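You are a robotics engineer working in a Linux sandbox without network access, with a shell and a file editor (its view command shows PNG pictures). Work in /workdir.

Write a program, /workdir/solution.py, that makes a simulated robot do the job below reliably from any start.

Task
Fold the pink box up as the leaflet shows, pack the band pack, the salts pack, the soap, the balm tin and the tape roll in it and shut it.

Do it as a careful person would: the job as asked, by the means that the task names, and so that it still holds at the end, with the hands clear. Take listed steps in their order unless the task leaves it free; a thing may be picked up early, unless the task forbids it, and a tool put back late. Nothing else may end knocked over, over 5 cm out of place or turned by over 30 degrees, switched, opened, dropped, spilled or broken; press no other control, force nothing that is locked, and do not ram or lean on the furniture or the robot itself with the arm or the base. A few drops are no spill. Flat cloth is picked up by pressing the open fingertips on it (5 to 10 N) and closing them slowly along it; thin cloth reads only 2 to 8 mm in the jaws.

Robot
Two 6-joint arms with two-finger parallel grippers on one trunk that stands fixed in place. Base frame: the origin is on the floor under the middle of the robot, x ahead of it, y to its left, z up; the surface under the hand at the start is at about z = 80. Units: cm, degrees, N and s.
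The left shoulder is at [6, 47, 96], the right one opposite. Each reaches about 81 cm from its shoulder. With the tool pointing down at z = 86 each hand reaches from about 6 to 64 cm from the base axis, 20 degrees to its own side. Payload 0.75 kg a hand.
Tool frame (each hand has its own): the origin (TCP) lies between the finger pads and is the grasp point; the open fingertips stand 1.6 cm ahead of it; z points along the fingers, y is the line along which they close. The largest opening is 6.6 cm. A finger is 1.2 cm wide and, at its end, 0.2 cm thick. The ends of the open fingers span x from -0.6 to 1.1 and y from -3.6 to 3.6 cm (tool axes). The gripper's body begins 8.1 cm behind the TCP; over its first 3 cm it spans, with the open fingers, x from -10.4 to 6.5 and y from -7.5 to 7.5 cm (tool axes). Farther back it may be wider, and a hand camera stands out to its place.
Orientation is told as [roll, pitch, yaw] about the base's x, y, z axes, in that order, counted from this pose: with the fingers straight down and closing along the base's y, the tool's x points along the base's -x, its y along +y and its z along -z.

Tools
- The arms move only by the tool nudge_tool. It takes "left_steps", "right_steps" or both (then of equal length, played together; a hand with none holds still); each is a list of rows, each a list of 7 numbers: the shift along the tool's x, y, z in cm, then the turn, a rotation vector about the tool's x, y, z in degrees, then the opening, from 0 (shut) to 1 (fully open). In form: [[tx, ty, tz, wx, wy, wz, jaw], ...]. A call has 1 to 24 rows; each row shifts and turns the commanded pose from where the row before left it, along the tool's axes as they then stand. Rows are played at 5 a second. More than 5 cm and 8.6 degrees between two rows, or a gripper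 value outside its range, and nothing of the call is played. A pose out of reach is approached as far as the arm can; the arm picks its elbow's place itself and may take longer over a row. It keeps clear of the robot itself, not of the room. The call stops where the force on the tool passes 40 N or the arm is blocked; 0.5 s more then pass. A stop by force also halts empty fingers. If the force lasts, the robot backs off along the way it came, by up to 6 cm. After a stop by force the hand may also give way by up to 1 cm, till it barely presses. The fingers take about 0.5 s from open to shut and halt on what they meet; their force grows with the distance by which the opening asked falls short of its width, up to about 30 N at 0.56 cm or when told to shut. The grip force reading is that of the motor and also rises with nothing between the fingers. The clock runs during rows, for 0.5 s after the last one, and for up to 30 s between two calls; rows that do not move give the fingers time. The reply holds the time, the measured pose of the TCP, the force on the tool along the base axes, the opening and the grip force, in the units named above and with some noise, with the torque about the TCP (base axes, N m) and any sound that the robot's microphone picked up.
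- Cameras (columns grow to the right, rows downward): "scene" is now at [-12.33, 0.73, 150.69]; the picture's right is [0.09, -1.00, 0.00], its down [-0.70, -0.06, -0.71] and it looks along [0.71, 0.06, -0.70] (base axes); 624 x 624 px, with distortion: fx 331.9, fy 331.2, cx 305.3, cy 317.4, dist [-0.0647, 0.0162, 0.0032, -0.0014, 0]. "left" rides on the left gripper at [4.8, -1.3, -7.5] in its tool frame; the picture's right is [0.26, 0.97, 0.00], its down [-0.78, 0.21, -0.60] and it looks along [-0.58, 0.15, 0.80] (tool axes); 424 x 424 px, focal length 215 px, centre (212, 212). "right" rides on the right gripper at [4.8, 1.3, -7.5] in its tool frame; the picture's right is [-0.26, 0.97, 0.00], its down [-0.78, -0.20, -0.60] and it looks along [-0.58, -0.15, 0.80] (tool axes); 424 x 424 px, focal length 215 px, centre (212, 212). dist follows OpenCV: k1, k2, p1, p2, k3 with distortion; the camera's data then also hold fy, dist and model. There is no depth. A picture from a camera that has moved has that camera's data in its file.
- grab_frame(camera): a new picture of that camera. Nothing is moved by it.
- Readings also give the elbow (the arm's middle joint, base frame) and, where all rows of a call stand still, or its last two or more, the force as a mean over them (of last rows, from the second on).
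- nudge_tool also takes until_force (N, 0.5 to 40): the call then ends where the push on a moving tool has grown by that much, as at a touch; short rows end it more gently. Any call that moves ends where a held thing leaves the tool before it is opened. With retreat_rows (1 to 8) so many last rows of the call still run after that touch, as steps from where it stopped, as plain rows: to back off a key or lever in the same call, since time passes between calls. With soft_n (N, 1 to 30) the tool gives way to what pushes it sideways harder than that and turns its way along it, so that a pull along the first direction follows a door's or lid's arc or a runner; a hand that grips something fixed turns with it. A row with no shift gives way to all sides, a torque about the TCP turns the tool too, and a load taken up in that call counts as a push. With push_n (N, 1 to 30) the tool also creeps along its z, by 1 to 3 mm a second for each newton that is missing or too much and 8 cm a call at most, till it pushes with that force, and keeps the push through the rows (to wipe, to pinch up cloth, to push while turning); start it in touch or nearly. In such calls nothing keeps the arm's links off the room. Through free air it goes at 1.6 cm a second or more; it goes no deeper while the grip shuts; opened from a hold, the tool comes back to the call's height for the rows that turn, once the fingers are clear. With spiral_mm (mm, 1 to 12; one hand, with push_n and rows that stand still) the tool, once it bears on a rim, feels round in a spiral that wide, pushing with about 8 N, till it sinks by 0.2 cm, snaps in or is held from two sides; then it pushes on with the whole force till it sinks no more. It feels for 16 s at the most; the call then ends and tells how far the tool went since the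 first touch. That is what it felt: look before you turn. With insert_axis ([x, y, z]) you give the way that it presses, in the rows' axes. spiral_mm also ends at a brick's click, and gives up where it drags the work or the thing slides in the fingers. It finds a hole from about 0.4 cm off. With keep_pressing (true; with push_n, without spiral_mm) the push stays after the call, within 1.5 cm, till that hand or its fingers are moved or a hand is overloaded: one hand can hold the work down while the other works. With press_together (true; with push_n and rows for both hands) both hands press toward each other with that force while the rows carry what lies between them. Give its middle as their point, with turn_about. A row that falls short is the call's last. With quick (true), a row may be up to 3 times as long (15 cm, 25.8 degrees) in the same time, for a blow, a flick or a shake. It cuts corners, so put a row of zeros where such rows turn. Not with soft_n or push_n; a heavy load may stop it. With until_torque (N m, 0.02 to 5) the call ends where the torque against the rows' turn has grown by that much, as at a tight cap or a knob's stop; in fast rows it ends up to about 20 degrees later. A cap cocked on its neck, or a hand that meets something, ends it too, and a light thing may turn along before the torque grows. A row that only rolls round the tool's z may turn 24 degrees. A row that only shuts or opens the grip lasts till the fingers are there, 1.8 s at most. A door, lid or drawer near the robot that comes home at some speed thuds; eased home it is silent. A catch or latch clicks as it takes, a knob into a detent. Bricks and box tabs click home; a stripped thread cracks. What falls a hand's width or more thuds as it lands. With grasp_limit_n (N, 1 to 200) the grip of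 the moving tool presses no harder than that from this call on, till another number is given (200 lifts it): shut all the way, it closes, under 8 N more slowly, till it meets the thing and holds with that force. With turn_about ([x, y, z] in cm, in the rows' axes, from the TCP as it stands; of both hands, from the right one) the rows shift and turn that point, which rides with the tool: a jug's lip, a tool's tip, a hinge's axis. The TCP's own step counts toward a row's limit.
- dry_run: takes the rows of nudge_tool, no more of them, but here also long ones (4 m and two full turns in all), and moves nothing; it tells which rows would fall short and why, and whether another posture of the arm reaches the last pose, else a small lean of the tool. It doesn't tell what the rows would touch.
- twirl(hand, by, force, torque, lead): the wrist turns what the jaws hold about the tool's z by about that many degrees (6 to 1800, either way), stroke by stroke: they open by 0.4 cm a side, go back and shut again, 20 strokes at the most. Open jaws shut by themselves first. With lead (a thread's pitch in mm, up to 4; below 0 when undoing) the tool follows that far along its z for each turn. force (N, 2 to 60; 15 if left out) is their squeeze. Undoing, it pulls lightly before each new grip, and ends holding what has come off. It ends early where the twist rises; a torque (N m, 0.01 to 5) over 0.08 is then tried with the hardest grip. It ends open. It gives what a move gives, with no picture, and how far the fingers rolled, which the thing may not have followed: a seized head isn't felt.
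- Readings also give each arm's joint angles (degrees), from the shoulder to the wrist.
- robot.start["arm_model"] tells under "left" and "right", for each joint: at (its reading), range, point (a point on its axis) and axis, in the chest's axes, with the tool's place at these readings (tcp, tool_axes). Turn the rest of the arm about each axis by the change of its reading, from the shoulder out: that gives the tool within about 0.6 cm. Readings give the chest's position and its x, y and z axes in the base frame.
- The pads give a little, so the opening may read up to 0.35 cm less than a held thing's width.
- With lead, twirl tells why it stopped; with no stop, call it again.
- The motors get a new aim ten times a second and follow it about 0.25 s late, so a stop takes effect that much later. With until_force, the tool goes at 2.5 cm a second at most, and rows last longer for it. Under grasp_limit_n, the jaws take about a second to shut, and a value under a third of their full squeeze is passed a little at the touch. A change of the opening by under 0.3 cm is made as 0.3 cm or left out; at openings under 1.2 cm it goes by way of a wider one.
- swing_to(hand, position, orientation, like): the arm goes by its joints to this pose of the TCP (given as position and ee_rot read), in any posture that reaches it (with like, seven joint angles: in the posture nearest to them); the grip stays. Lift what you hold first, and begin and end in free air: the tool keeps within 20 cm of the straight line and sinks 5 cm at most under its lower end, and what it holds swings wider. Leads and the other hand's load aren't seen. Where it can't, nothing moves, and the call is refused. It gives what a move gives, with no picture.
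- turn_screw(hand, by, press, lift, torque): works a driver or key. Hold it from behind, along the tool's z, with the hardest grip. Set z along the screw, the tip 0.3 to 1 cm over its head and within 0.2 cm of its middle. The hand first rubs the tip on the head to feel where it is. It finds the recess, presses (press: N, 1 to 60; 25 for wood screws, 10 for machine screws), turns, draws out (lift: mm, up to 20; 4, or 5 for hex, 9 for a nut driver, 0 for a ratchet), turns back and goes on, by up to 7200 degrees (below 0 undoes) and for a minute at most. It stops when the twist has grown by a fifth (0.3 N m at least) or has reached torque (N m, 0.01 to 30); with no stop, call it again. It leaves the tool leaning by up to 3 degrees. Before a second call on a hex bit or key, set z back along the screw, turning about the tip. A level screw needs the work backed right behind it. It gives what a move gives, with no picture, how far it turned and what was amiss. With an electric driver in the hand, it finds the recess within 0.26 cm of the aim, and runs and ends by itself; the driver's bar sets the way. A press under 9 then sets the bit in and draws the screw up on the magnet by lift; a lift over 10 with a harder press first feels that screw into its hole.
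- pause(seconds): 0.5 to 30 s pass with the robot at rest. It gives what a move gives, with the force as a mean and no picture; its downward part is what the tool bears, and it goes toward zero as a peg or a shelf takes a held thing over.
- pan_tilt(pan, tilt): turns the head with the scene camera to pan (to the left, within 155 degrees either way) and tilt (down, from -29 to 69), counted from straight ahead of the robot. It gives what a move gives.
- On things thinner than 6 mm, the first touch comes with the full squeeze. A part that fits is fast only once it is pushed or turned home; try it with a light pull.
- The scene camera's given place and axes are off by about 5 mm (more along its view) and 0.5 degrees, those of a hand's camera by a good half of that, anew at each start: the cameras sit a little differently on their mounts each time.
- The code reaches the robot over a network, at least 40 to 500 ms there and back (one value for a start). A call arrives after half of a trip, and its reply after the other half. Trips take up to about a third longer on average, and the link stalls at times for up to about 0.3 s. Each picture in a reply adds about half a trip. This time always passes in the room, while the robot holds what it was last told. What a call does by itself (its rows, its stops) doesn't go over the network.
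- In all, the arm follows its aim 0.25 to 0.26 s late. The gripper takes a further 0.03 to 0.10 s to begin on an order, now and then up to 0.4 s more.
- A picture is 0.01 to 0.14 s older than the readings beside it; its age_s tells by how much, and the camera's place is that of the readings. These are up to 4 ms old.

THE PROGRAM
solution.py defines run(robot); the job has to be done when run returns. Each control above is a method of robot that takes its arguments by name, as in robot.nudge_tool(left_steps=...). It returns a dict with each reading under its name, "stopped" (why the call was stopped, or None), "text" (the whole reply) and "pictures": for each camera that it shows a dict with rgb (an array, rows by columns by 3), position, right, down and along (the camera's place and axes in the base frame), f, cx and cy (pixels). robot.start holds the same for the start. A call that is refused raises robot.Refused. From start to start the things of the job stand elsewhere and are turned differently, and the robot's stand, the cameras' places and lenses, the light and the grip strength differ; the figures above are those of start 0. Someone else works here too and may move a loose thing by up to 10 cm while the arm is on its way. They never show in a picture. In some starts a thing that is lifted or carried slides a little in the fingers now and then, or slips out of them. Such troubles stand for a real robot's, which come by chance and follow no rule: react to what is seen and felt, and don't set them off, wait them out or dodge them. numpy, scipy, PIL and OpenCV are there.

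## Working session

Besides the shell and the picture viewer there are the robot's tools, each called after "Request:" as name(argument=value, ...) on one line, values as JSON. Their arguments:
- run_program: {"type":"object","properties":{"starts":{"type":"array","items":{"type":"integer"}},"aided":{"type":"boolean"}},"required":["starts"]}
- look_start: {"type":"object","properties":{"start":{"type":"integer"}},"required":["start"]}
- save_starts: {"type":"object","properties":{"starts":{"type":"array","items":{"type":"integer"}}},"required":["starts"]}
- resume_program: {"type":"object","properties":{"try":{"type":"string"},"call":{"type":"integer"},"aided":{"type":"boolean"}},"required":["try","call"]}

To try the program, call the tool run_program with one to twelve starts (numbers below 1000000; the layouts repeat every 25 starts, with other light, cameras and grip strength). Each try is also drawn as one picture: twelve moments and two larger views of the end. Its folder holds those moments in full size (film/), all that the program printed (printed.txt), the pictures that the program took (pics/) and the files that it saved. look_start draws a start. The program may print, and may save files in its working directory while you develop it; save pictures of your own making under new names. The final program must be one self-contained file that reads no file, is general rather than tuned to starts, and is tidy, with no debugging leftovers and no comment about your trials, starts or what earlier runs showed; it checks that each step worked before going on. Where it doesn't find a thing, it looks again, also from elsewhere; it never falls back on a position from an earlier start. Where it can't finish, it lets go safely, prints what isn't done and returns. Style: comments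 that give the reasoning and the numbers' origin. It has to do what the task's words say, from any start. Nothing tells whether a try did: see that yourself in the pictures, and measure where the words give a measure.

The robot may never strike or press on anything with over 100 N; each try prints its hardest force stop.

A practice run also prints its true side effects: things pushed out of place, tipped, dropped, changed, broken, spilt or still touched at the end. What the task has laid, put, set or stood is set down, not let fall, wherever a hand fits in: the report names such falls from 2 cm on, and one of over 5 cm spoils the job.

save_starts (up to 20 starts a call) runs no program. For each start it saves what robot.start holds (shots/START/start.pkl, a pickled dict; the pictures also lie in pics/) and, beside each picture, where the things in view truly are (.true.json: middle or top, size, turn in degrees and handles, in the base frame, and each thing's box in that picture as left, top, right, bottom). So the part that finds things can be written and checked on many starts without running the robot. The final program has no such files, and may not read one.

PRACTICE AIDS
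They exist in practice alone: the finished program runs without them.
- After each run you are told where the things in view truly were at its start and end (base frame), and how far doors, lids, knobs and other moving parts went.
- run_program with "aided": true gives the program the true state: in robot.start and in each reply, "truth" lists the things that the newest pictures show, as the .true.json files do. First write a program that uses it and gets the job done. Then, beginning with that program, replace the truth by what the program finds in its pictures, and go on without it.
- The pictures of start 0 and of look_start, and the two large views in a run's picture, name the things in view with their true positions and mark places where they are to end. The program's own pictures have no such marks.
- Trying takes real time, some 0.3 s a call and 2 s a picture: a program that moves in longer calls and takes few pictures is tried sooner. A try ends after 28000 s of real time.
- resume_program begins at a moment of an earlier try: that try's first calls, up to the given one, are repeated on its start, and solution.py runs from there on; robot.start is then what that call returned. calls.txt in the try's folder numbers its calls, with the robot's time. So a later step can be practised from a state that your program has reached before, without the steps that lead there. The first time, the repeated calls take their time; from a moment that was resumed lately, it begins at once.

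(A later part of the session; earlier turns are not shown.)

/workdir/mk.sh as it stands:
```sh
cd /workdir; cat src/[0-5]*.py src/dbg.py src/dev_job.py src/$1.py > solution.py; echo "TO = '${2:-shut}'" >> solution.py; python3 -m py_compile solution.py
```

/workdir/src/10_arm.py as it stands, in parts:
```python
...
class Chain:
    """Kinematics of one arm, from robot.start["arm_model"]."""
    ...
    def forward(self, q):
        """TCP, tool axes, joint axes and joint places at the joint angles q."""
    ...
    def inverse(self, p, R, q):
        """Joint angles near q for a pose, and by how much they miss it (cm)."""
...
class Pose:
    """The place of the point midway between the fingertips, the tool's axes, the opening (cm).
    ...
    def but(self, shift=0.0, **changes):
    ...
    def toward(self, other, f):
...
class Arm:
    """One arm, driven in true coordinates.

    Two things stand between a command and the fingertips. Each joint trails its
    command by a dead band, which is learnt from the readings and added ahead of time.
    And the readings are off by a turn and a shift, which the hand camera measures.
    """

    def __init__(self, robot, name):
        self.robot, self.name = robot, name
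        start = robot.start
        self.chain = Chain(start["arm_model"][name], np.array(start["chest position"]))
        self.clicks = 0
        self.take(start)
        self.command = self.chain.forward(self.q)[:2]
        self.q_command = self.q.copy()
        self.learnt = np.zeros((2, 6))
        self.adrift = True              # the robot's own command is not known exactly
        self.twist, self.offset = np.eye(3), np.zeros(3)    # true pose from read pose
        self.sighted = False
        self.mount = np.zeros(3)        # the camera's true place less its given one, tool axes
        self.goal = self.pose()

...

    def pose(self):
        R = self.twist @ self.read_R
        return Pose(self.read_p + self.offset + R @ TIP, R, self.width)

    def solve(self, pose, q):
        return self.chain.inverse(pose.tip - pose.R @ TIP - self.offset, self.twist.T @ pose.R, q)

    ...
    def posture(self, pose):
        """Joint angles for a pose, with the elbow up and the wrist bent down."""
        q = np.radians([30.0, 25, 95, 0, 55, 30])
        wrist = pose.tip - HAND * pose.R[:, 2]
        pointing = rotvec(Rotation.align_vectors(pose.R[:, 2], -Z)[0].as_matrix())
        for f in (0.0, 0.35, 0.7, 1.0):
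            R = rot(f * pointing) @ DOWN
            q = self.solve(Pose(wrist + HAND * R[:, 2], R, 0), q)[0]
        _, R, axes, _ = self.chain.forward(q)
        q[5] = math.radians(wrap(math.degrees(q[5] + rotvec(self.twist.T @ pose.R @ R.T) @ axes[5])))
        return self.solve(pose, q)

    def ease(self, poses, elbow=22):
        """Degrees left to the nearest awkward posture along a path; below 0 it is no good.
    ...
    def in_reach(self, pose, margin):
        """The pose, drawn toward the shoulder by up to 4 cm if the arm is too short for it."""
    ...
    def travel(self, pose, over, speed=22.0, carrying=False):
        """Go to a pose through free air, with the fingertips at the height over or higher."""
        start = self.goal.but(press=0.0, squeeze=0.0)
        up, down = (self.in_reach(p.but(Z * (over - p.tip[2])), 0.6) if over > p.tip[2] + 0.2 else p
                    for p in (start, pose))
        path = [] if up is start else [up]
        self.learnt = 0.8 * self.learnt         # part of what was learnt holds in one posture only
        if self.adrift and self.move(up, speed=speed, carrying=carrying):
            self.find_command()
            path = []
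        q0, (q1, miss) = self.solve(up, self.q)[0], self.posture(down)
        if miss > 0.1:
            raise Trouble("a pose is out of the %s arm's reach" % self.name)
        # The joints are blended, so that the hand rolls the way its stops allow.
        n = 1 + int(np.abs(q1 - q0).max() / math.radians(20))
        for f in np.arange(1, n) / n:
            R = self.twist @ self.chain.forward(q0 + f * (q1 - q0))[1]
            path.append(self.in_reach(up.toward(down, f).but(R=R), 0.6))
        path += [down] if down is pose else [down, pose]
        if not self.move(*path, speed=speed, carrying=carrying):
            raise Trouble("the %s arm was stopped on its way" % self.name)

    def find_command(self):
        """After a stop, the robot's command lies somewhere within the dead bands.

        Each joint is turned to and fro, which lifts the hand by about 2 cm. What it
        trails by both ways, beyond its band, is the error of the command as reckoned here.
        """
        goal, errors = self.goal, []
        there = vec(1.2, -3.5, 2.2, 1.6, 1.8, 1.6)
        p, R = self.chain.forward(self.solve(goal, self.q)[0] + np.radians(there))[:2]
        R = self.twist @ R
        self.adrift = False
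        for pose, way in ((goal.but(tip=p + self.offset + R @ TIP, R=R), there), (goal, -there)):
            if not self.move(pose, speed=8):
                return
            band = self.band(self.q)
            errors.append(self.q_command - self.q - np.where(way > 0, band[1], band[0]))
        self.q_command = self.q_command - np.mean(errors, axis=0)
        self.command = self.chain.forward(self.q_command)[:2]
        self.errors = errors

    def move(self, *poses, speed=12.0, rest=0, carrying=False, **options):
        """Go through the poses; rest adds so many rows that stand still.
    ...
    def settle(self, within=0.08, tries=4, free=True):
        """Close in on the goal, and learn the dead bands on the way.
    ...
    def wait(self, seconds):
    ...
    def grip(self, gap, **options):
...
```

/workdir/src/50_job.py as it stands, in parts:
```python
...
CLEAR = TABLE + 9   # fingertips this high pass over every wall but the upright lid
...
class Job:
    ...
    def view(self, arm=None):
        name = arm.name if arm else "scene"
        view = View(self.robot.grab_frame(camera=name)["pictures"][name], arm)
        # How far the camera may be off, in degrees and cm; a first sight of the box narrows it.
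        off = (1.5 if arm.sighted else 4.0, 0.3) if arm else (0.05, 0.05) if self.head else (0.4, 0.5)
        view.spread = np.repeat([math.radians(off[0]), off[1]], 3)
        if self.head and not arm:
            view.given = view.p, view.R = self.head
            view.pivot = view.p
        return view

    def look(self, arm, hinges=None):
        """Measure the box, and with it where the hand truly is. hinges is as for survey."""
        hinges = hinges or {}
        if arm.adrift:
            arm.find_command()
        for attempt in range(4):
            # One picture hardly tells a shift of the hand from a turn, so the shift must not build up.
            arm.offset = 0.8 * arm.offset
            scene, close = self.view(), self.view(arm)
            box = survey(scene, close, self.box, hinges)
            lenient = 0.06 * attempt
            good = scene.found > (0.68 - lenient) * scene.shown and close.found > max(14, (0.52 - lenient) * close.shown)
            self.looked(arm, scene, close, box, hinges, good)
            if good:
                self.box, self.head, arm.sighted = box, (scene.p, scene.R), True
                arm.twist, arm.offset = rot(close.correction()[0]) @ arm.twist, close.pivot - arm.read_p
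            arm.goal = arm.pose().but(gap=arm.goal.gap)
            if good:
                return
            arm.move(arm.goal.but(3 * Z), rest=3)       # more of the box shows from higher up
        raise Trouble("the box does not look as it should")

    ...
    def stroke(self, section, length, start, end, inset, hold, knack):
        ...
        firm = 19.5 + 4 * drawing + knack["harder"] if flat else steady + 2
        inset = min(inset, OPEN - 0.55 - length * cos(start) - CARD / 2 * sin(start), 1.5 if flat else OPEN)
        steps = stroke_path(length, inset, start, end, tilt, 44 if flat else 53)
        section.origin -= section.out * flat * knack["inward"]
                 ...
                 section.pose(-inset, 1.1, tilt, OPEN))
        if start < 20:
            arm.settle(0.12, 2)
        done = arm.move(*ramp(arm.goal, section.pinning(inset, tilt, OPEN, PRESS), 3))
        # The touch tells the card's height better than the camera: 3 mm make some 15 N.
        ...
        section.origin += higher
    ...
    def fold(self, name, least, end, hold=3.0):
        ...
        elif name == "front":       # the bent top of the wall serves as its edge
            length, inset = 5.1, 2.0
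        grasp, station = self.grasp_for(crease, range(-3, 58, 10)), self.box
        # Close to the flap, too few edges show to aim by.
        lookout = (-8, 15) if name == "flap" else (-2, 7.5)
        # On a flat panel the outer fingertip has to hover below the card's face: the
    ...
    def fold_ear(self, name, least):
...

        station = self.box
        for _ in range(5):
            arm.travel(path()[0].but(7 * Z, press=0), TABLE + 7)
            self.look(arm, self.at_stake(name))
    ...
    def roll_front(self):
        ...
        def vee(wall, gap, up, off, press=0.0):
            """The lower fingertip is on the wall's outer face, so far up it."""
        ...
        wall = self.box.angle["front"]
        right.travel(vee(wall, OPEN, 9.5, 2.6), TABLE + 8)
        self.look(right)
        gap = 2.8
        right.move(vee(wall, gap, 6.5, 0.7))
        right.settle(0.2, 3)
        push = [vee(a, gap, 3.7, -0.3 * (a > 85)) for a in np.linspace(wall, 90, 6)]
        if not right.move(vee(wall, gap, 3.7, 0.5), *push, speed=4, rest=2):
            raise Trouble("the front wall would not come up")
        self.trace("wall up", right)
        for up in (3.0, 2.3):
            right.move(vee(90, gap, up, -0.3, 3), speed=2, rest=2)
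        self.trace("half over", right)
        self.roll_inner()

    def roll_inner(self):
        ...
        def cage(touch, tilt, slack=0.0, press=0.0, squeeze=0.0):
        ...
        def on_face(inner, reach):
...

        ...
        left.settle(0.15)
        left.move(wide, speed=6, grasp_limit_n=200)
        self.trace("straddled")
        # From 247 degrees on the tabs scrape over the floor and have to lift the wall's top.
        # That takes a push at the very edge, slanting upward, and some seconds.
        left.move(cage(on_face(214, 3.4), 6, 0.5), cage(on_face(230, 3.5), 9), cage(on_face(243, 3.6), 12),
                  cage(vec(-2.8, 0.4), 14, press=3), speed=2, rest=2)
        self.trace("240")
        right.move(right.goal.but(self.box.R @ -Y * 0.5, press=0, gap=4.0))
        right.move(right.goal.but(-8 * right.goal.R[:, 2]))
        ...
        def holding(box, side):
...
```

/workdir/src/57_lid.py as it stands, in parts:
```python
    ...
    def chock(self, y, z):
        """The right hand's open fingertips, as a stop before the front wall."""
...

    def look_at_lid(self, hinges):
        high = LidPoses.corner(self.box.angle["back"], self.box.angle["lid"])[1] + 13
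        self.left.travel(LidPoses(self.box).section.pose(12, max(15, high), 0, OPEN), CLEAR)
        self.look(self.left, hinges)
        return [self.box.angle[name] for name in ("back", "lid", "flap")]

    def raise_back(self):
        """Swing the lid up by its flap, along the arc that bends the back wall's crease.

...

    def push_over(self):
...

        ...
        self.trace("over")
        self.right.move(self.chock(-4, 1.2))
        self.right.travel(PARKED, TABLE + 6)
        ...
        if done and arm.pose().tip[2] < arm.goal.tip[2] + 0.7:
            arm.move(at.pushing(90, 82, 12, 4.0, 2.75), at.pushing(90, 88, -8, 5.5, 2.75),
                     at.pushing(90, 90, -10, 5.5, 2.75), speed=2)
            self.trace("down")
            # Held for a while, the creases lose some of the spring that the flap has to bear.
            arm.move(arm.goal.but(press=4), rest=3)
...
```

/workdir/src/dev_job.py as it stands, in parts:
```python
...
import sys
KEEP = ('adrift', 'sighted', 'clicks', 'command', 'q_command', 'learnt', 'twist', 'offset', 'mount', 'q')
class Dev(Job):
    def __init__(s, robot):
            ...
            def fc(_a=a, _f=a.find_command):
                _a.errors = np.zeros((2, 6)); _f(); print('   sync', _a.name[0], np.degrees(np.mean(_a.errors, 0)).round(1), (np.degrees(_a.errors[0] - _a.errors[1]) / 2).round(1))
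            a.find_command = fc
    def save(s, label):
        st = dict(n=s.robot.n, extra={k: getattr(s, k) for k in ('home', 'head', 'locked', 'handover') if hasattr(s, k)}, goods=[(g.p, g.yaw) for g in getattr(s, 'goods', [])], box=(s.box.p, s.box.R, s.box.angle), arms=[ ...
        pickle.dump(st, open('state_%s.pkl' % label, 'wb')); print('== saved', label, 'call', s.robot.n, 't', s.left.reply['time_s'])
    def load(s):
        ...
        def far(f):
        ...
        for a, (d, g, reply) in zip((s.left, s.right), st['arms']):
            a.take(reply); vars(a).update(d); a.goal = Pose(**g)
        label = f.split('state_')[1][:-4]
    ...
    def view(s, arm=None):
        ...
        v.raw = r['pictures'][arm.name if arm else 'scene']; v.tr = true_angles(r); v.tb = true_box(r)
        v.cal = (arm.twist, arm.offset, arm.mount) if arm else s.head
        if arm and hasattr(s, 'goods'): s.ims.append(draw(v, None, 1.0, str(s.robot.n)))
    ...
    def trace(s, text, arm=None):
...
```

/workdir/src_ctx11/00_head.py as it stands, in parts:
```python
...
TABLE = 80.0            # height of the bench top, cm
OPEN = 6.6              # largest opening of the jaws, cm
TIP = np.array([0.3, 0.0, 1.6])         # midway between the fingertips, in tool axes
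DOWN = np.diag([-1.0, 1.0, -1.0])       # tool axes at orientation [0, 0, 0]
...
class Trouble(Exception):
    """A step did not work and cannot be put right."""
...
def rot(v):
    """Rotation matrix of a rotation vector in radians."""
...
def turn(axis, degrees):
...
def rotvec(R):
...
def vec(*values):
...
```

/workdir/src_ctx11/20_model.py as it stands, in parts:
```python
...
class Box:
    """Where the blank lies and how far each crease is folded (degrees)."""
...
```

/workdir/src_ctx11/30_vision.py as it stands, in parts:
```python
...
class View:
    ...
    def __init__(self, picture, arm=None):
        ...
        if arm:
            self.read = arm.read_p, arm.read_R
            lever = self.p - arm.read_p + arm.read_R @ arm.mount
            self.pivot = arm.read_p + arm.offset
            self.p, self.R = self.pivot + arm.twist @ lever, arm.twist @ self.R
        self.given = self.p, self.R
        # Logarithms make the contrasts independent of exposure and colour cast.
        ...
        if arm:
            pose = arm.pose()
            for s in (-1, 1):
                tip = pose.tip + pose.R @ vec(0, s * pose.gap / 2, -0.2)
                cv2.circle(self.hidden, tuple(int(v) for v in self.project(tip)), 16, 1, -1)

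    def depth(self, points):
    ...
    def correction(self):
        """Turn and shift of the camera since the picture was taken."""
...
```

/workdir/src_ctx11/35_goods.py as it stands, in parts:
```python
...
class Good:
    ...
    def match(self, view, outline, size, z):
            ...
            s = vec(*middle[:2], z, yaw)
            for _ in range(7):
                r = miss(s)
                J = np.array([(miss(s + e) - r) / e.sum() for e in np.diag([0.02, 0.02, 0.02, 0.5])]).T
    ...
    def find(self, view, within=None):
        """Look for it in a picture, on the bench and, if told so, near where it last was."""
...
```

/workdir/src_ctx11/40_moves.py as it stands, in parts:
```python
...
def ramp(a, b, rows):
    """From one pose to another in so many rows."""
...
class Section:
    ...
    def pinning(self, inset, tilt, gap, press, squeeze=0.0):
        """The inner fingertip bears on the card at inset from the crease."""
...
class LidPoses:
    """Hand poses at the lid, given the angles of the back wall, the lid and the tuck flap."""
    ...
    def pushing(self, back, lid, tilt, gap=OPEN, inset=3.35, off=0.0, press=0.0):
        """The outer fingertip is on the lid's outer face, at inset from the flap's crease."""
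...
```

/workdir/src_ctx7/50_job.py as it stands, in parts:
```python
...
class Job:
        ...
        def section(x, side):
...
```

View /workdir/runs/079_start104/film.png

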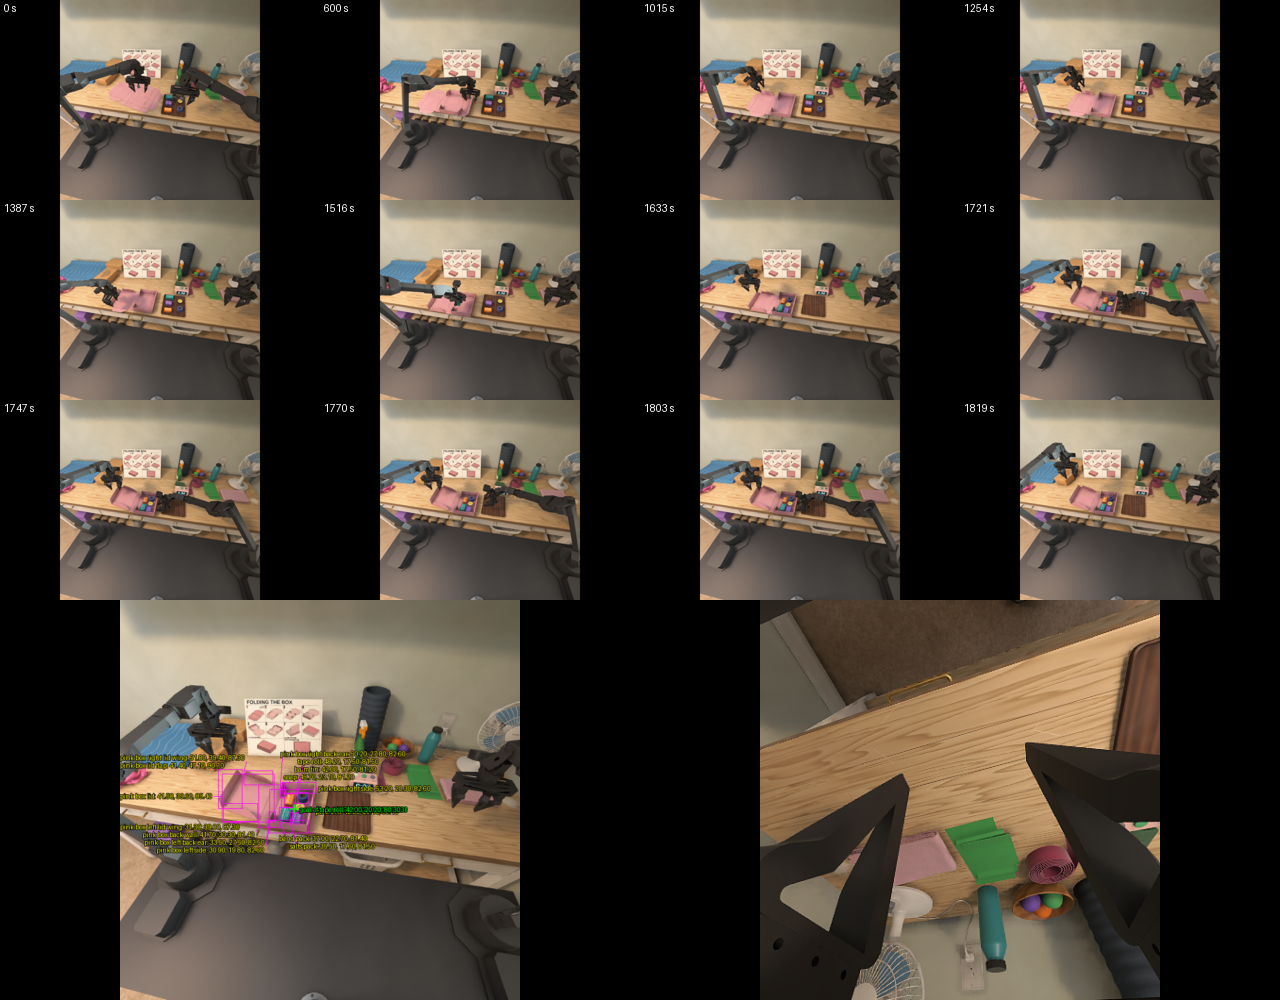

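```bash
cd /workdir && cp -r src src_ctx12 && cat > ed.py <<'EOF'
def sub(f, *pairs):
    p='/workdir/src/'+f; s=open(p).read()
    for a,b in zip(pairs[::2],pairs[1::2]):
        assert s.count(a)==1,(f,s.count(a),a[:70])
        s=s.replace(a,b)
    open(p,'w').write(s)
EOF
cat > e.py <<'EOF'
from ed import sub
sub('10_arm.py',
'''    And the readings are off by a turn and a shift, which the hand camera measures.
''','''    And each joint's reading is off by a steady angle, which the hand camera measures.
''',
'''        self.chain = Chain(start["arm_model"][name], np.array(start["chest position"]))
''','''        # The arm as the robot reckons it, and as it truly is.
        self.chain, self.body = (Chain(start["arm_model"][name], np.array(start["chest position"])) for _ in "12")
''',
'''        self.twist, self.offset = np.eye(3), np.zeros(3)    # true pose from read pose
        self.sighted = False
''','''        self.sights, self.stand = [], np.zeros(3)
        self.twist, self.offset = np.eye(3), np.zeros(3)    # the last sight, beyond what the joints explain
''',
'''    def pose(self):
        R = self.twist @ self.read_R
        return Pose(self.read_p + self.offset + R @ TIP, R, self.width)

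    def solve(self, pose, q):
        return self.chain.inverse(''','''    def pose(self, q=None):
        """Where the hand truly is, or would be at the readings q."""
        p, R = self.body.forward(self.q if q is None else q)[:2]
        return Pose(p + self.offset + self.twist @ R @ TIP, self.twist @ R, self.width)

    def sight(self, p, R):
        """Take in where the TCP has been seen, and fit the joints' errors to all sights so far.

        A sight is good to about 0.3 cm and 0.4 degrees. Sights err alike, so that many
        count as ten. The last three unknowns are a shift of the whole arm.
        """
        p1, R1, axes, points = self.body.forward(self.q)
        J = np.block([[np.cross(axes, p1 - points).T, np.eye(3)], [axes.T, np.zeros((3, 3))]])
        miss = np.r_[p - p1, rotvec(R @ R1.T)] + J[:, :6] @ (self.chain.at - self.body.at)
        self.sights.append(np.c_[J, miss] / np.repeat([0.3, math.radians(0.4)], 3)[:, None])
        rows = np.vstack(self.sights) * min(1, 10 / len(self.sights)) ** 0.5
        usual = np.r_[np.radians([0.8, 0.3, 0.4, 2.5, 1.3, 3.0]), 0.5, 0.5, 0.5]
        errors = np.linalg.solve(rows[:, :9].T @ rows[:, :9] + np.diag(usual ** -2), rows[:, :9].T @ rows[:, 9])
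        self.body.at, self.stand = self.chain.at - errors[:6], errors[6:]
        p1, R1 = self.body.forward(self.q)[:2]
        self.twist, self.offset = R @ R1.T, p - p1

    def solve(self, pose, q):
        return self.body.inverse(''',
'''        _, R, axes, _ = self.chain.forward(q)
        q[5]''','''        _, R, axes, _ = self.body.forward(q)
        q[5]''',
'''            R = self.twist @ self.chain.forward(q0 + f * (q1 - q0))[1]
            path.append(self.in_reach(up.toward(down, f).but(R=R), 0.6))
''','''            path.append(self.in_reach(up.toward(down, f).but(R=self.pose(q0 + f * (q1 - q0)).R), 0.6))
''',
'''        p, R = self.chain.forward(self.solve(goal, self.q)[0] + np.radians(there))[:2]
        R = self.twist @ R
        self.adrift = False
        for pose, way in ((goal.but(tip=p + self.offset + R @ TIP, R=R), there), (goal, -there)):
''','''        lifted = self.pose(self.solve(goal, self.q)[0] + np.radians(there))
        self.adrift = False
        for pose, way in ((goal.but(tip=lifted.tip, R=lifted.R), there), (goal, -there)):
''',
'''        self.errors = errors
''','')
sub('30_vision.py',
'''            self.read = arm.read_p, arm.read_R
            lever = self.p - arm.read_p + arm.read_R @ arm.mount
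            self.pivot = arm.read_p + arm.offset
            self.p, self.R = self.pivot + arm.twist @ lever, arm.twist @ self.R
''','''            pose = arm.pose()
            self.pivot = pose.tip - pose.R @ TIP
            self.p = self.pivot + pose.R @ ((self.p - arm.read_p) @ arm.read_R + arm.mount)
            self.R = pose.R @ arm.read_R.T @ self.R
''',
'''            pose = arm.pose()
            for s in (-1, 1):
''','''            for s in (-1, 1):
''')
sub('50_job.py',
'1.5 if arm.sighted else','1.5 if arm.sights else',
'''            arm.offset = 0.8 * arm.offset
''','''            arm.offset = arm.stand + 0.6 * (arm.offset - arm.stand)
''',
'''                self.box, self.head, arm.sighted = box, (scene.p, scene.R), True
                arm.twist, arm.offset = rot(close.correction()[0]) @ arm.twist, close.pivot - arm.read_p
''','''                self.box, self.head = box, (scene.p, scene.R)
                arm.sight(close.pivot, rot(close.correction()[0]) @ arm.pose().R)
''',
'''        if start < 20:
            arm.settle(0.12, 2)
        done = arm.move(*ramp(arm.goal, section.pinning(inset''','''        arm.settle(0.12 if start < 20 else 0.25, 2, free=start < 20)
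        done = arm.move(*ramp(arm.goal, section.pinning(inset''',
'''            length, inset = 5.1, 2.0
''','''            length, inset = 5.1, 2.0
        elif name.startswith("wing"):       # farther in, the outer fingertip may slip over the edge
            inset = length - 0.35
''',
'''        right.travel(vee(wall, OPEN, 9.5, 2.6), TABLE + 8)
        self.look(right)
        gap = 2.8
        right.move(vee(wall, gap, 6.5, 0.7))
        right.settle(0.2, 3)
        push = [vee(a, gap, 3.7, -0.3 * (a > 85)) for a in np.linspace(wall, 90, 6)]
        if not right.move(vee(wall, gap, 3.7, 0.5), *push, speed=4, rest=2):
            raise Trouble("the front wall would not come up")
        self.trace("wall up", right)
        for up in (3.0, 2.3):
            right.move(vee(90, gap, up, -0.3, 3), speed=2, rest=2)
''','''        if not right.sights:
            right.travel(Pose(self.box.at(-6, -19, 13), self.box.R @ turn(Z, 80) @ DOWN, OPEN), TABLE + 13)
            self.look(right)
        right.travel(vee(wall, OPEN, 9.5, 2.6), TABLE + 8)
        self.look(right)
        right.move(vee(wall, 6.4, 6.5, 0.7))
        right.settle(0.2, 3)
        # The upper finger comes down late: pressed on the ears, the inner wall would drag them along.
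        push = [vee(a, np.interp(a, (62, 72, 82, 90), (6.4, 5.4, 4.0, 3.2)), 3.7, -0.3 * (a > 85))
                for a in np.linspace(wall, 90, 8)]
        if not right.move(vee(wall, 6.4, 3.7, 0.5), *push, speed=4, rest=2):
            raise Trouble("the front wall would not come up")
        self.trace("wall up", right)
        for up in (3.0, 2.3):
            right.move(vee(90, 2.8, up, -0.3, 3), speed=2, rest=2)
''',
'''        left.move(wide, speed=6, grasp_limit_n=200)
        self.trace("straddled")
''','''        done = left.move(wide, speed=6, grasp_limit_n=200)
        self.trace("straddled")
''',
'''        left.move(cage(on_face(214, 3.4), 6, 0.5), cage(on_face(230, 3.5), 9), cage(on_face(243, 3.6), 12),
                  cage(vec(-2.8, 0.4), 14, press=3), speed=2, rest=2)
        self.trace("240")
''','''        done = done and left.move(cage(on_face(214, 3.4), 6, 0.5), cage(on_face(230, 3.5), 9),
                                  cage(on_face(243, 3.6), 12), cage(vec(-2.8, 0.4), 14, press=3), speed=2, rest=2)
        self.trace("240")
        if not done and left.pose().tip[2] > TABLE + 2.6:
            raise Trouble("the inner wall is caught on an ear")
''')
s=open('/workdir/src/57_lid.py').read()
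a=s.index('    def raise_back'); b=s.index('        self.right.move(self.chock(-4, 1.2))')
s=s[:a]+'''    def raise_back(self, bend):
        """Swing the lid up by its flap, to break the back wall's crease and then the lid's.

        A fresh crease is stiff till it yields, and soft from then on, so the one that yields
        first takes the whole bend. An arc 2 mm too tight would buckle the lid's crease, while
        one too wide just lifts the box's back a little, and the goods' weight bends the right one.
        """
        arm, at, flap = self.left, LidPoses(self.box), self.box.angle["flap"]
        back, lid = self.box.angle["back"], self.box.angle["lid"]
        arm.travel(at.holding(back, lid, flap, 4.0, 6.5), CLEAR)
        arm.move(at.holding(back, lid, flap, 4.0), speed=6)
        arm.move(at.holding(back, lid, flap), rest=3, grasp_limit_n=12)
        self.trace("flap held")
        arc = [(6, 6), (12, 10)] + [(b, 10) for b in range(20, 71, 10)]
        path = [at.holding(b, l, flap).but(self.box.R @ vec(0, 1 - b / 70, np.interp(b, (0, 20, 70), (0, 1.1, 0.6))))
                for b, l in [(back, lid)] + arc if b >= back]
        if arm.move(*path, speed=5):
            arm.wait(8)
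            self.trace("back up")
            # Pushed down along the lid, its crease buckles; pushed from behind, the box would tip first.
            arm.move(*[at.holding(80 - l, l, flap) for l in (25, bend)], speed=2, rest=3)
            self.trace("buckled")
            arm.move(*[at.holding(b, l, flap) for b, l in ((35, 28), (33, 15))], speed=8)
        arm.grip(4.0)
        arm.move(arm.goal.but(-5 * arm.goal.R[:, 2]))
        self.box.angle.update(back=28, lid=10)

    def push_over(self):
        """Push the back wall up and the lid down, tuck the flap in and press the lid home."""
        arm, at = self.left, LidPoses(self.box)
        back, lid = self.box.angle["back"], self.box.angle["lid"]

        def behind(b, l, **place):
            return at.pushing(b, l, max(-70, b + l - 160), **place)

        way = [behind(back, lid, inset=-5, off=2.5), behind(back, lid, off=1.2)]
        arm.travel(way[0], TABLE + 20)
        arm.move(way[1], speed=8)
        # The back wall goes first, as the push has more leverage on its crease.
        for b, l in ((40, 16), (55, 21), (70, 27), (80, 34), (86, 42)):
            if b + l > back + lid:
                done = arm.move(behind(b, l), speed=7)
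                self.trace("over %d" % (b + l))
                if not done or np.linalg.norm(arm.pose().tip - arm.goal.tip) > 1.5:
                    arm.move(*way[::-1], speed=7)
                    raise Trouble("the lid jams on its way")
                way.append(arm.goal)
'''+s[b:]
a=s.index('            # Held for a while, the creases lose')
s=s[:a]+'''            self.press_lid(10)
        else:
            arm.move(arm.goal.but(1.5 * Z, gap=4.0), arm.goal.but(5 * Z, gap=OPEN), speed=3)
        arm.move(arm.goal.but(14 * Z))

    def press_lid(self, seconds):
        """Held for a while, the creases lose some of the spring that the flap's friction has to bear."""
        arm = self.left
        home = LidPoses(self.box).pushing(90, 90, -10, 5.5, 2.75)
        arm.move(home, speed=2)
        arm.move(home.but(press=4), rest=3)
        arm.wait(seconds)
        self.trace("pressed")
        arm.move(home.but(1.5 * Z), home.but(5 * Z, gap=OPEN), speed=3)

    def close_lid(self):
        right = self.right
        anywhere = {"back": (0, 75), "lid": (-15, 66), "flap": (10, 110)}
        self.look_at_lid(anywhere if self.box.angle["back"] > 10 else {"flap": (10, 110)})
        right.travel(self.chock(-5, 6.2), TABLE + 9)
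        self.look(right)
        right.move(self.chock(-1.8, 0))
        right.settle(0.2, 2)
        right.move(self.chock(-0.3, 0), speed=3)
        back, lid = self.look_at_lid({})
        for bend in (42, 52):
            if back < 18 or lid < 4:
                self.raise_back(bend)
                back, lid = self.look_at_lid({"back": (0, 50), "lid": (-6, 50)})
        if back < 12:
            raise Trouble("the back wall does not stay up")
        self.push_over()
        # The rim of the open box looks much like a shut lid, but the goods give it away.
        views = self.view(), self.view(self.left)
        if any(good.find(view, within=5) for good in self.goods for view in views):
            raise Trouble("the lid has sprung open again")
        self.box.angle.update(back=90, lid=90, flap=88)

    def shut(self):
        if self.box.angle["back"] < 82:
            self.close_lid()
        for least in (176.5, 172):
            if sum(self.look_at_lid({"lid": (60, 95)}, -2)) > least:
                return
            self.left.travel(LidPoses(self.box).pushing(90, self.box.angle["lid"], -10, 5.5, 2.75, 2.0), CLEAR)
            self.press_lid(28)
        raise Trouble("the lid does not stay down")
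'''
open('/workdir/src/57_lid.py','w').write(s)
sub('57_lid.py',
'''    def look_at_lid(self, hinges):
''','''    def look_at_lid(self, hinges, behind=12):
''','section.pose(12, max(15, high)','section.pose(behind, max(15, high)',
'''        return [self.box.angle[name] for name in ("back", "lid", "flap")]''','''        return self.box.angle["back"], self.box.angle["lid"]''',
'''            arm.move(at.pushing(90, 82, 12, 4.0, 2.75), at.pushing(90, 88, -8, 5.5, 2.75),
                     at.pushing(90, 90, -10, 5.5, 2.75), speed=2)
''','''            arm.move(at.pushing(90, 82, 12, 4.0, 2.75), at.pushing(90, 88, -8, 5.5, 2.75), speed=2)
''')
sub('58_main.py','for _ in range(5):\n            try:','for _ in range(7):\n            try:')
sub('dev_job.py',
"KEEP = ('adrift', 'sighted',","KEEP = ('adrift', 'sights', 'stand',",
"_a.errors = np.zeros((2, 6)); _f(); print('   sync', _a.name[0], np.degrees(np.mean(_a.errors, 0)).round(1), (np.degrees(_a.errors[0] - _a.errors[1]) / 2).round(1))","_f(); print('   sync', _a.name[0])",
"arms=[({k: getattr(a, k) for k in KEEP},","arms=[(dict({k: getattr(a, k) for k in KEEP}, body_at=a.body.at),",
"a.goal = Pose(**g)","a.goal = Pose(**g); a.body.at = d.get('body_at', a.body.at)",
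"v.cal = (arm.twist, arm.offset, arm.mount) if arm else s.head","v.cal = (arm.pose().R @ arm.read_R.T, v.pivot - arm.read_p, arm.mount) if arm else s.head")
EOF
python3 e.py && grep -n "\.read\b\|sighted\|\.twist\|\.offset" src/[2-6]*.py lk.py t_delta.py t_sim.py; cat src/35_goods.py; cat t_sim.py; cat lk.py
```

```text
src/50_job.py:38:            arm.offset = arm.stand + 0.6 * (arm.offset - arm.stand)
lk.py:1:exec(open('/workdir/dev.py').read())
lk.py:11:    J=_J[0]; arm=getattr(J,e['arm']); arm.take(e['reply']); arm.twist,arm.offset,arm.mount=e['cal']
t_delta.py:1:exec(open('dev.py').read())
t_sim.py:2:exec(open('dev.py').read())


# ---------------------------------------------------------------- the goods

COMPASS = np.array([(math.cos(a), math.sin(a)) for a in np.arange(24) * math.pi / 12])


class Good:
    """A thing to pack: its size (cm), its colour, and its place in the box's frame.

    p is the middle of its underside, and yaw the direction of its length.
    """

    def __init__(self, name, size, hues, slot, lid_only=False):
        self.name, self.size, self.hues, self.slot = name, vec(*size), hues, slot
        self.round, self.lid_only = size[0] == size[1], lid_only
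        self.p, self.yaw = None, 0.0

    def held(self, p, side, lean, gap=0.0):
        """The hand on it as it lies at p. The hand leans toward side, where its camera is.

        The fingertips stay above the tray's rim, which stands 0.6 cm over its floor.
        """
        height = max(0.75, self.size[2] - 1.45) + 0.5 * sin(lean)
        return Pose(p + height * Z, turn(Z, side - 180) @ turn(Y, -lean) @ DOWN, gap)

    def corners(self, size):
        """Points whose hull is the coloured part of the thing."""
        if self.round:
            # The tin's colour is on a label, 0.2 cm inside its rim.
            outline = COMPASS * (size[0] / 2 - 0.2 * self.lid_only)
        else:
            outline = size[:2] / 2 * np.array([(1, 1), (1, -1), (-1, -1), (-1, 1)])
        levels = [size[2]] if self.lid_only else [0.0, size[2]]
        return np.array([(*xy, z) for xy in outline for z in levels])

    def patches(self, view):
        """Outlines of the patches of its hue, at several depths of colour, as the light varies."""
        hue, saturation, value = cv2.split(cv2.cvtColor(
            cv2.GaussianBlur(view.rgb.astype(np.float32), (0, 0), 0.7), cv2.COLOR_RGB2HSV))
        depth = saturation * np.sqrt(value / np.percentile(value, 90))
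        depth *= (hue > self.hues[0]) & (hue < self.hues[1])
        for level in (0.12, 0.18, 0.26, 0.35, 0.43, 0.5, 0.57):
            raw = (depth > level).astype(np.uint8)
            # The coloured fringes of edges are rubbed out, and the white print is closed over.
            mask = cv2.morphologyEx(raw, cv2.MORPH_CLOSE, disc(3 if view.arm else 1))
            mask = cv2.morphologyEx(mask, cv2.MORPH_OPEN, disc(2 if view.arm else 1))
            for outline in cv2.findContours(mask, cv2.RETR_EXTERNAL, cv2.CHAIN_APPROX_SIMPLE)[0]:
                hull = cv2.convexHull(outline)
                if cv2.contourArea(hull) > (200 if view.arm else 40):
                    inside = cv2.fillConvexPoly(np.zeros_like(raw), hull, 1) > 0
                    # A patch at a level far below its own colour has merged with something.
                    if raw[inside].mean() > 0.55 and np.percentile(depth[inside], 80) > max(0.22, 1.15 * level):
                        yield hull[:, 0].astype(float)

    def match(self, view, outline, size, z):
        """Place and turn the thing so that it reaches as far as the patch in every direction.

        Returns the misfit in cm, the place and the yaw. Its height is free by a few mm.
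        """
        extent = (outline @ COMPASS.T).max(0) + 0.4
        ray = view.rays((outline.min(0) + outline.max(0)) / 2)[0]
        if ray[2] > -0.2:
            return math.inf, None, 0.0
        middle = view.p + ray * (z + size[2] / 2 - view.p[2]) / ray[2]
        scale, corners = view.depth(middle) / view.f[0], self.corners(size)
        span = (extent[:12] + extent[12:]).max() * scale / np.linalg.norm(size[:2])
        if not (0.4 < span < 1.8 and 15 < middle[0] < 68 and -45 < middle[1] < 60):
            return math.inf, None, 0.0

        def miss(s):
            points = corners @ turn(Z, s[3]).T + s[:3]
            return ((view.project(points) @ COMPASS.T).max(0) - extent) * scale

        def prior(s):
            return vec(0, 0, (s[2] - z) / 2, 0)

        best = (math.inf, None, 0.0)
        for yaw in (0.0,) if self.round else (0.0, 45.0, 90.0, 135.0):
            s = vec(*middle[:2], z, yaw)
            for _ in range(7):
                r = miss(s)
                J = np.array([(miss(s + e) - r) / e.sum() for e in np.diag([0.02, 0.02, 0.02, 0.5])]).T
                w = 1 / (1 + (r / 0.3) ** 2)        # a hidden corner must not pull
                s -= np.linalg.solve((J.T * w) @ J + np.diag([1e-3, 1e-3, 0.5, 1e-4]), (J.T * w) @ r + prior(s))
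            misfit = np.abs(miss(s)).mean() + 0.1 * abs(s[2] - z)
            if misfit < best[0]:
                best = misfit, s[:3], wrap(s[3], 180)
        return best

    def find(self, view, within=None):
        """Look for it in a picture, on the bench and, if told so, near where it last was."""
        found = []
        for outline in self.patches(view):
            # Bench, box floor and tray lie within 0.4 cm of each other.
            misfit, p, yaw = self.match(view, outline, self.size, TABLE + 0.3)
            if misfit < 0.4:
                away = 0.0 if self.p is None else np.linalg.norm((p - self.p)[:2])
                if within is None or away < within:
                    found.append((misfit + 0.005 * away, p, yaw))
        if found:
            self.misfit, self.p, self.yaw = min(found, key=lambda f: f[0])
        return bool(found)


def make_goods():
    """Hues are in degrees. The slots leave room for the fingers on both sides of each thing."""
    return [Good("band pack", (7.0, 4.0, 2.2), (140, 205), (-4.2, 2.9)),
            Good("salts pack", (5.6, 4.0, 2.4), (248, 310), (-5.6, -2.7)),
            Good("soap", (6.2, 3.6, 1.9), (14, 44), (4.2, 2.9)),
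            Good("balm tin", (4.4, 4.4, 1.9), (42, 70), (0.8, -2.7), lid_only=True),
            Good("tape roll", (4.6, 4.6, 2.5), (205, 247), (6.5, -2.7))]


# kinematic smoke test of Arm with a fake robot with dead bands
exec(open('dev.py').read())
st=pickle.load(open('shots/0/start.pkl','rb'))
class Sim:
    def __init__(s):
        s.start=st; s.a={n:Arm(Fake(st),n) for n in('left','right')}; s.q={n:a.q.copy() for n,a in s.a.items()}
        s.c={n:a.chain.forward(a.q+np.radians([.2,-1.2,.4,.3,-.3,.2]))[:2] for n,a in s.a.items()}; s.n=0
    def nudge_tool(s,**k):
        r=dict(st,stopped=None,text='')
        for n,a in s.a.items():
            for row in k.get(n+'_steps',[]):
                assert np.linalg.norm(row[:3])<=5 and np.linalg.norm(row[3:6])<=8.6
                p,R=s.c[n]; s.c[n]=p+R@row[:3],R@rot(np.radians(row[3:6])); qc,m=a.chain.inverse(*s.c[n],s.q[n]); b=a.band(s.q[n]); s.n+=1
                s.q[n]=qc-np.clip(qc-s.q[n],*b)
            p,R=a.chain.forward(s.q[n])[:2]; r[n+'_position']=p; r[n+'_ee_rot']=Rotation.from_matrix(R@DOWN).as_euler('xyz',degrees=True); r[n+'_joint angles']=np.insert(np.degrees(s.q[n]),2,0)
        return r
S=Sim(); R=Arm(S,'right')
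for pose,over in ((PARKED,100),(Pose([36.6,1.3,81],DOWN,3),90),(PARKED,96)):
    R.travel(pose,over); print(S.n,R.pose().tip-R.goal.tip,np.degrees(R.errors))
exec(open('/workdir/dev.py').read())
def unpack(p): return dict(p, rgb=cv2.imdecode(p['rgb'],1))
_J={}
def entries(pattern):
    for d in sorted(glob.glob('/workdir/runs/'+pattern)):
        try: log=pickle.load(open(d+'/log.pkl','rb'))
        except Exception: continue
        for i,e in enumerate(log): e['run']=d.split('/')[-1]; e['i']=i; yield e
def setup(e):
    if not _J: _J[0]=Job(Fake(pickle.load(open('/workdir/shots/0/start.pkl','rb'))))
    J=_J[0]; arm=getattr(J,e['arm']); arm.take(e['reply']); arm.twist,arm.offset,arm.mount=e['cal']
    return J,arm
if __name__=='__main__':
    import collections
    c=collections.Counter()
    for pat in ('057*','067*','073*'):
        for e in entries(pat): c[(e['run'][:3],tuple(e['hinges']))]+=1
    print(c)
```

```bash
cd /workdir && sed -i 's/,np.degrees(R.errors))/)/' t_sim.py && cat >> t_sim.py <<'EOF'
p=R.pose(); tcp=p.tip-p.R@TIP+vec(.3,-.4,.2); Rn=rot(np.radians([2,-1,3]))@p.R
R.sight(tcp,Rn); print(R.pose().tip-(tcp+Rn@TIP), np.degrees(R.chain.at-R.body.at).round(1), R.stand.round(2), R.offset.round(2), np.degrees(rotvec(R.twist)).round(2)); R.goal=R.pose()
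for y in (21,24,28):
    b=Box(39.5,y,0); pose=Pose(b.at(-6,-19,13),b.R@turn(Z,80)@DOWN,OPEN); print(R.ease([pose])); R.travel(pose,93); print(R.pose().tip-R.goal.tip)
L=Arm(S,'left')
for y in (21,24,28):
    at=LidPoses(Box(40,y,0)); print([round(L.ease([at.holding(b,l,f) for b,l in ((70,10),(55,25),(38,42),(28,52),(35,28),(33,15))])) for f in (58,75)], L.ease([at.section.pose(-2,18,0,OPEN)]))
EOF
python3 t_sim.py && python3 t_rep.py 079_start104 850 | cut -c1-200 && sh mk.sh x20
```

```text
13 [ 0.02 -0.01 -0.04]
33 [ 0.01 -0.    0.02]
56 [ 0.01 -0.01 -0.03]
[0. 0. 0.] [-0.4 -0.1 -0.1  1.2 -1.3 -3.3] [-0.02 -0.6   0.05] [-0.04 -0.81  0.05] [ 0.25 -0.04  0.07]
2.2621710536230104
[-0.   -0.    0.02]
-92.25391357619817Traceback (most recent call last):
  File "/workdir/t_sim.py", line 23, in <module>
    b=Box(39.5,y,0); pose=Pose(b.at(-6,-19,13),b.R@turn(Z,80)@DOWN,OPEN); print(R.ease([pose])); R.travel(pose,93); print(R.pose().tip-R.goal.tip)
                                                                                                 ~~~~~~~~^^^^^^^^^
  File "/workdir/solution.py", line 295, in travel
    R = self.twist @ R
        ~~~~~~~~~~~^~~
Trouble: a pose is out of the right arm's reach
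```

```bash
cd /workdir && python3 - <<'EOF'
from ed import sub
sub('50_job.py','''            right.travel(Pose(self.box.at(-6, -19, 13), self.box.R @ turn(Z, 80) @ DOWN, OPEN), TABLE + 13)
''','''            # The first sight is taken from where the whole box shows.
            facing = self.box.R @ turn(Z, 70) @ turn(Y, -15) @ DOWN
            right.travel(right.in_reach(Pose(self.box.at(-7, -19, 11), facing, OPEN), 2), TABLE + 11)
''')
s=open('t_sim.py').read().replace("pose=Pose(b.at(-6,-19,13),b.R@turn(Z,80)@DOWN,OPEN)","pose=R.in_reach(Pose(b.at(-7,-19,11),b.R@turn(Z,70)@turn(Y,-15)@DOWN,OPEN),2)")
s+='''
b=Box(39.5,22,0); pose=Pose(b.at(-7,-19,11),b.R@turn(Z,70)@turn(Y,-15)@DOWN,OPEN)
cam=pose.tip+pose.R@(vec(4.8,1.3,-7.5)-TIP); A=pose.R@np.array([[-0.26,0.97,0],[-0.78,-0.2,-0.6],[-0.58,-0.15,0.8]]).T
for q in ((-11,-8,5),(11,-8,5),(11,8,5),(-11,8,5),(-11,30,0),(11,30,0)):
    c=(b.at(*q)-cam)@A; print((c[:2]/c[2]*215+212).round())
'''
open('t_sim.py','w').write(s)
EOF
python3 t_sim.py && python3 t_rep.py 079_start104 850 | cut -c1-200 && sh mk.sh x20
```

```text
13 [ 0.02 -0.01 -0.04]
33 [ 0.01 -0.    0.02]
56 [ 0.01 -0.01 -0.03]
[0. 0. 0.] [-0.4 -0.1 -0.1  1.2 -1.3 -3.3] [-0.02 -0.6   0.05] [-0.04 -0.81  0.05] [ 0.25 -0.04  0.07]
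29.643260850589584
[-0.    0.    0.02]
23.176459389750555
[ 0.01 -0.01  0.02]
15.466142992221862
[ 0.   -0.    0.02]
[9, 1] 42.26906608508202
[13, 4] 42.710347335563
[17, 9] 43.0726002674629
[311. 184.]
[143. 258.]
[212. 289.]
[341. 250.]
[347. 267.]
[258. 291.]
850 ([41.0, 21.6, 80.1], -1.0, 0) [41.05 21.6  80.  ] -1.8998112853027298 207 226 77 86 front=89 top=91 side-=92 flap=62 side+=89 backE-=91 wing-=103 | top=-6
```

```bash
cd /workdir && sed -i 's/self.box.at(-7, -19, 11)/self.box.at(-7, -16, 11)/' src/50_job.py && sh mk.sh x20 && cat seq.py sec.sh
```

```text
import sys,re,glob
for d in sorted(glob.glob('/workdir/runs/%s_*'%sys.argv[1])):
    out=[]; last=None
    for l in open(d+'/printed.txt'):
        m=re.match(r'(look|BADLOOK) (\d+) .*\) ([^|]*)',l)
        if m and m.group(1)!='look': out.append('BAD@'+m.group(2))
        if m and m.group(3).strip():
            kv=re.findall(r'([a-z +-]+)=(-?\d+)',m.group(3)); k=kv[0][0].strip().replace('front ear','fE').replace('back ear','bE')
            out.append((('|'+k+':') if k!=last else '')+kv[0][1]); last=k
        m=re.search(r'STOP (\d+).*at (\d+) N',l)
        if m: out.append('STOP%s@%s'%(m.group(2),m.group(1)))
        if re.match('Trying|FAILED|DONE|.*Error|snap',l): out.append('<'+l.strip()[:150]+'>')
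        if 'packed ' in l and 'saved' not in l: out.append(l.split()[1][0])
    print(d[-12:],' '.join(out)); print()
# sec.sh run_start fromlabel nlines
sed -n "/saved $2 /,\$p" /workdir/runs/$1/printed.txt | grep -v '^ *$' | sed -E 's/ +/ /g; s/\| ERR/E/; s/stopped in //; s/the force on the tool passed its limit at//; s/\(the readings.*//; s/; the commanded.*//; s/ (top|inner)=(-?[0-9]|8[3-9]|9[0-6])\b//g' | cut -c1-150 | sed -n "2,$3p"
```

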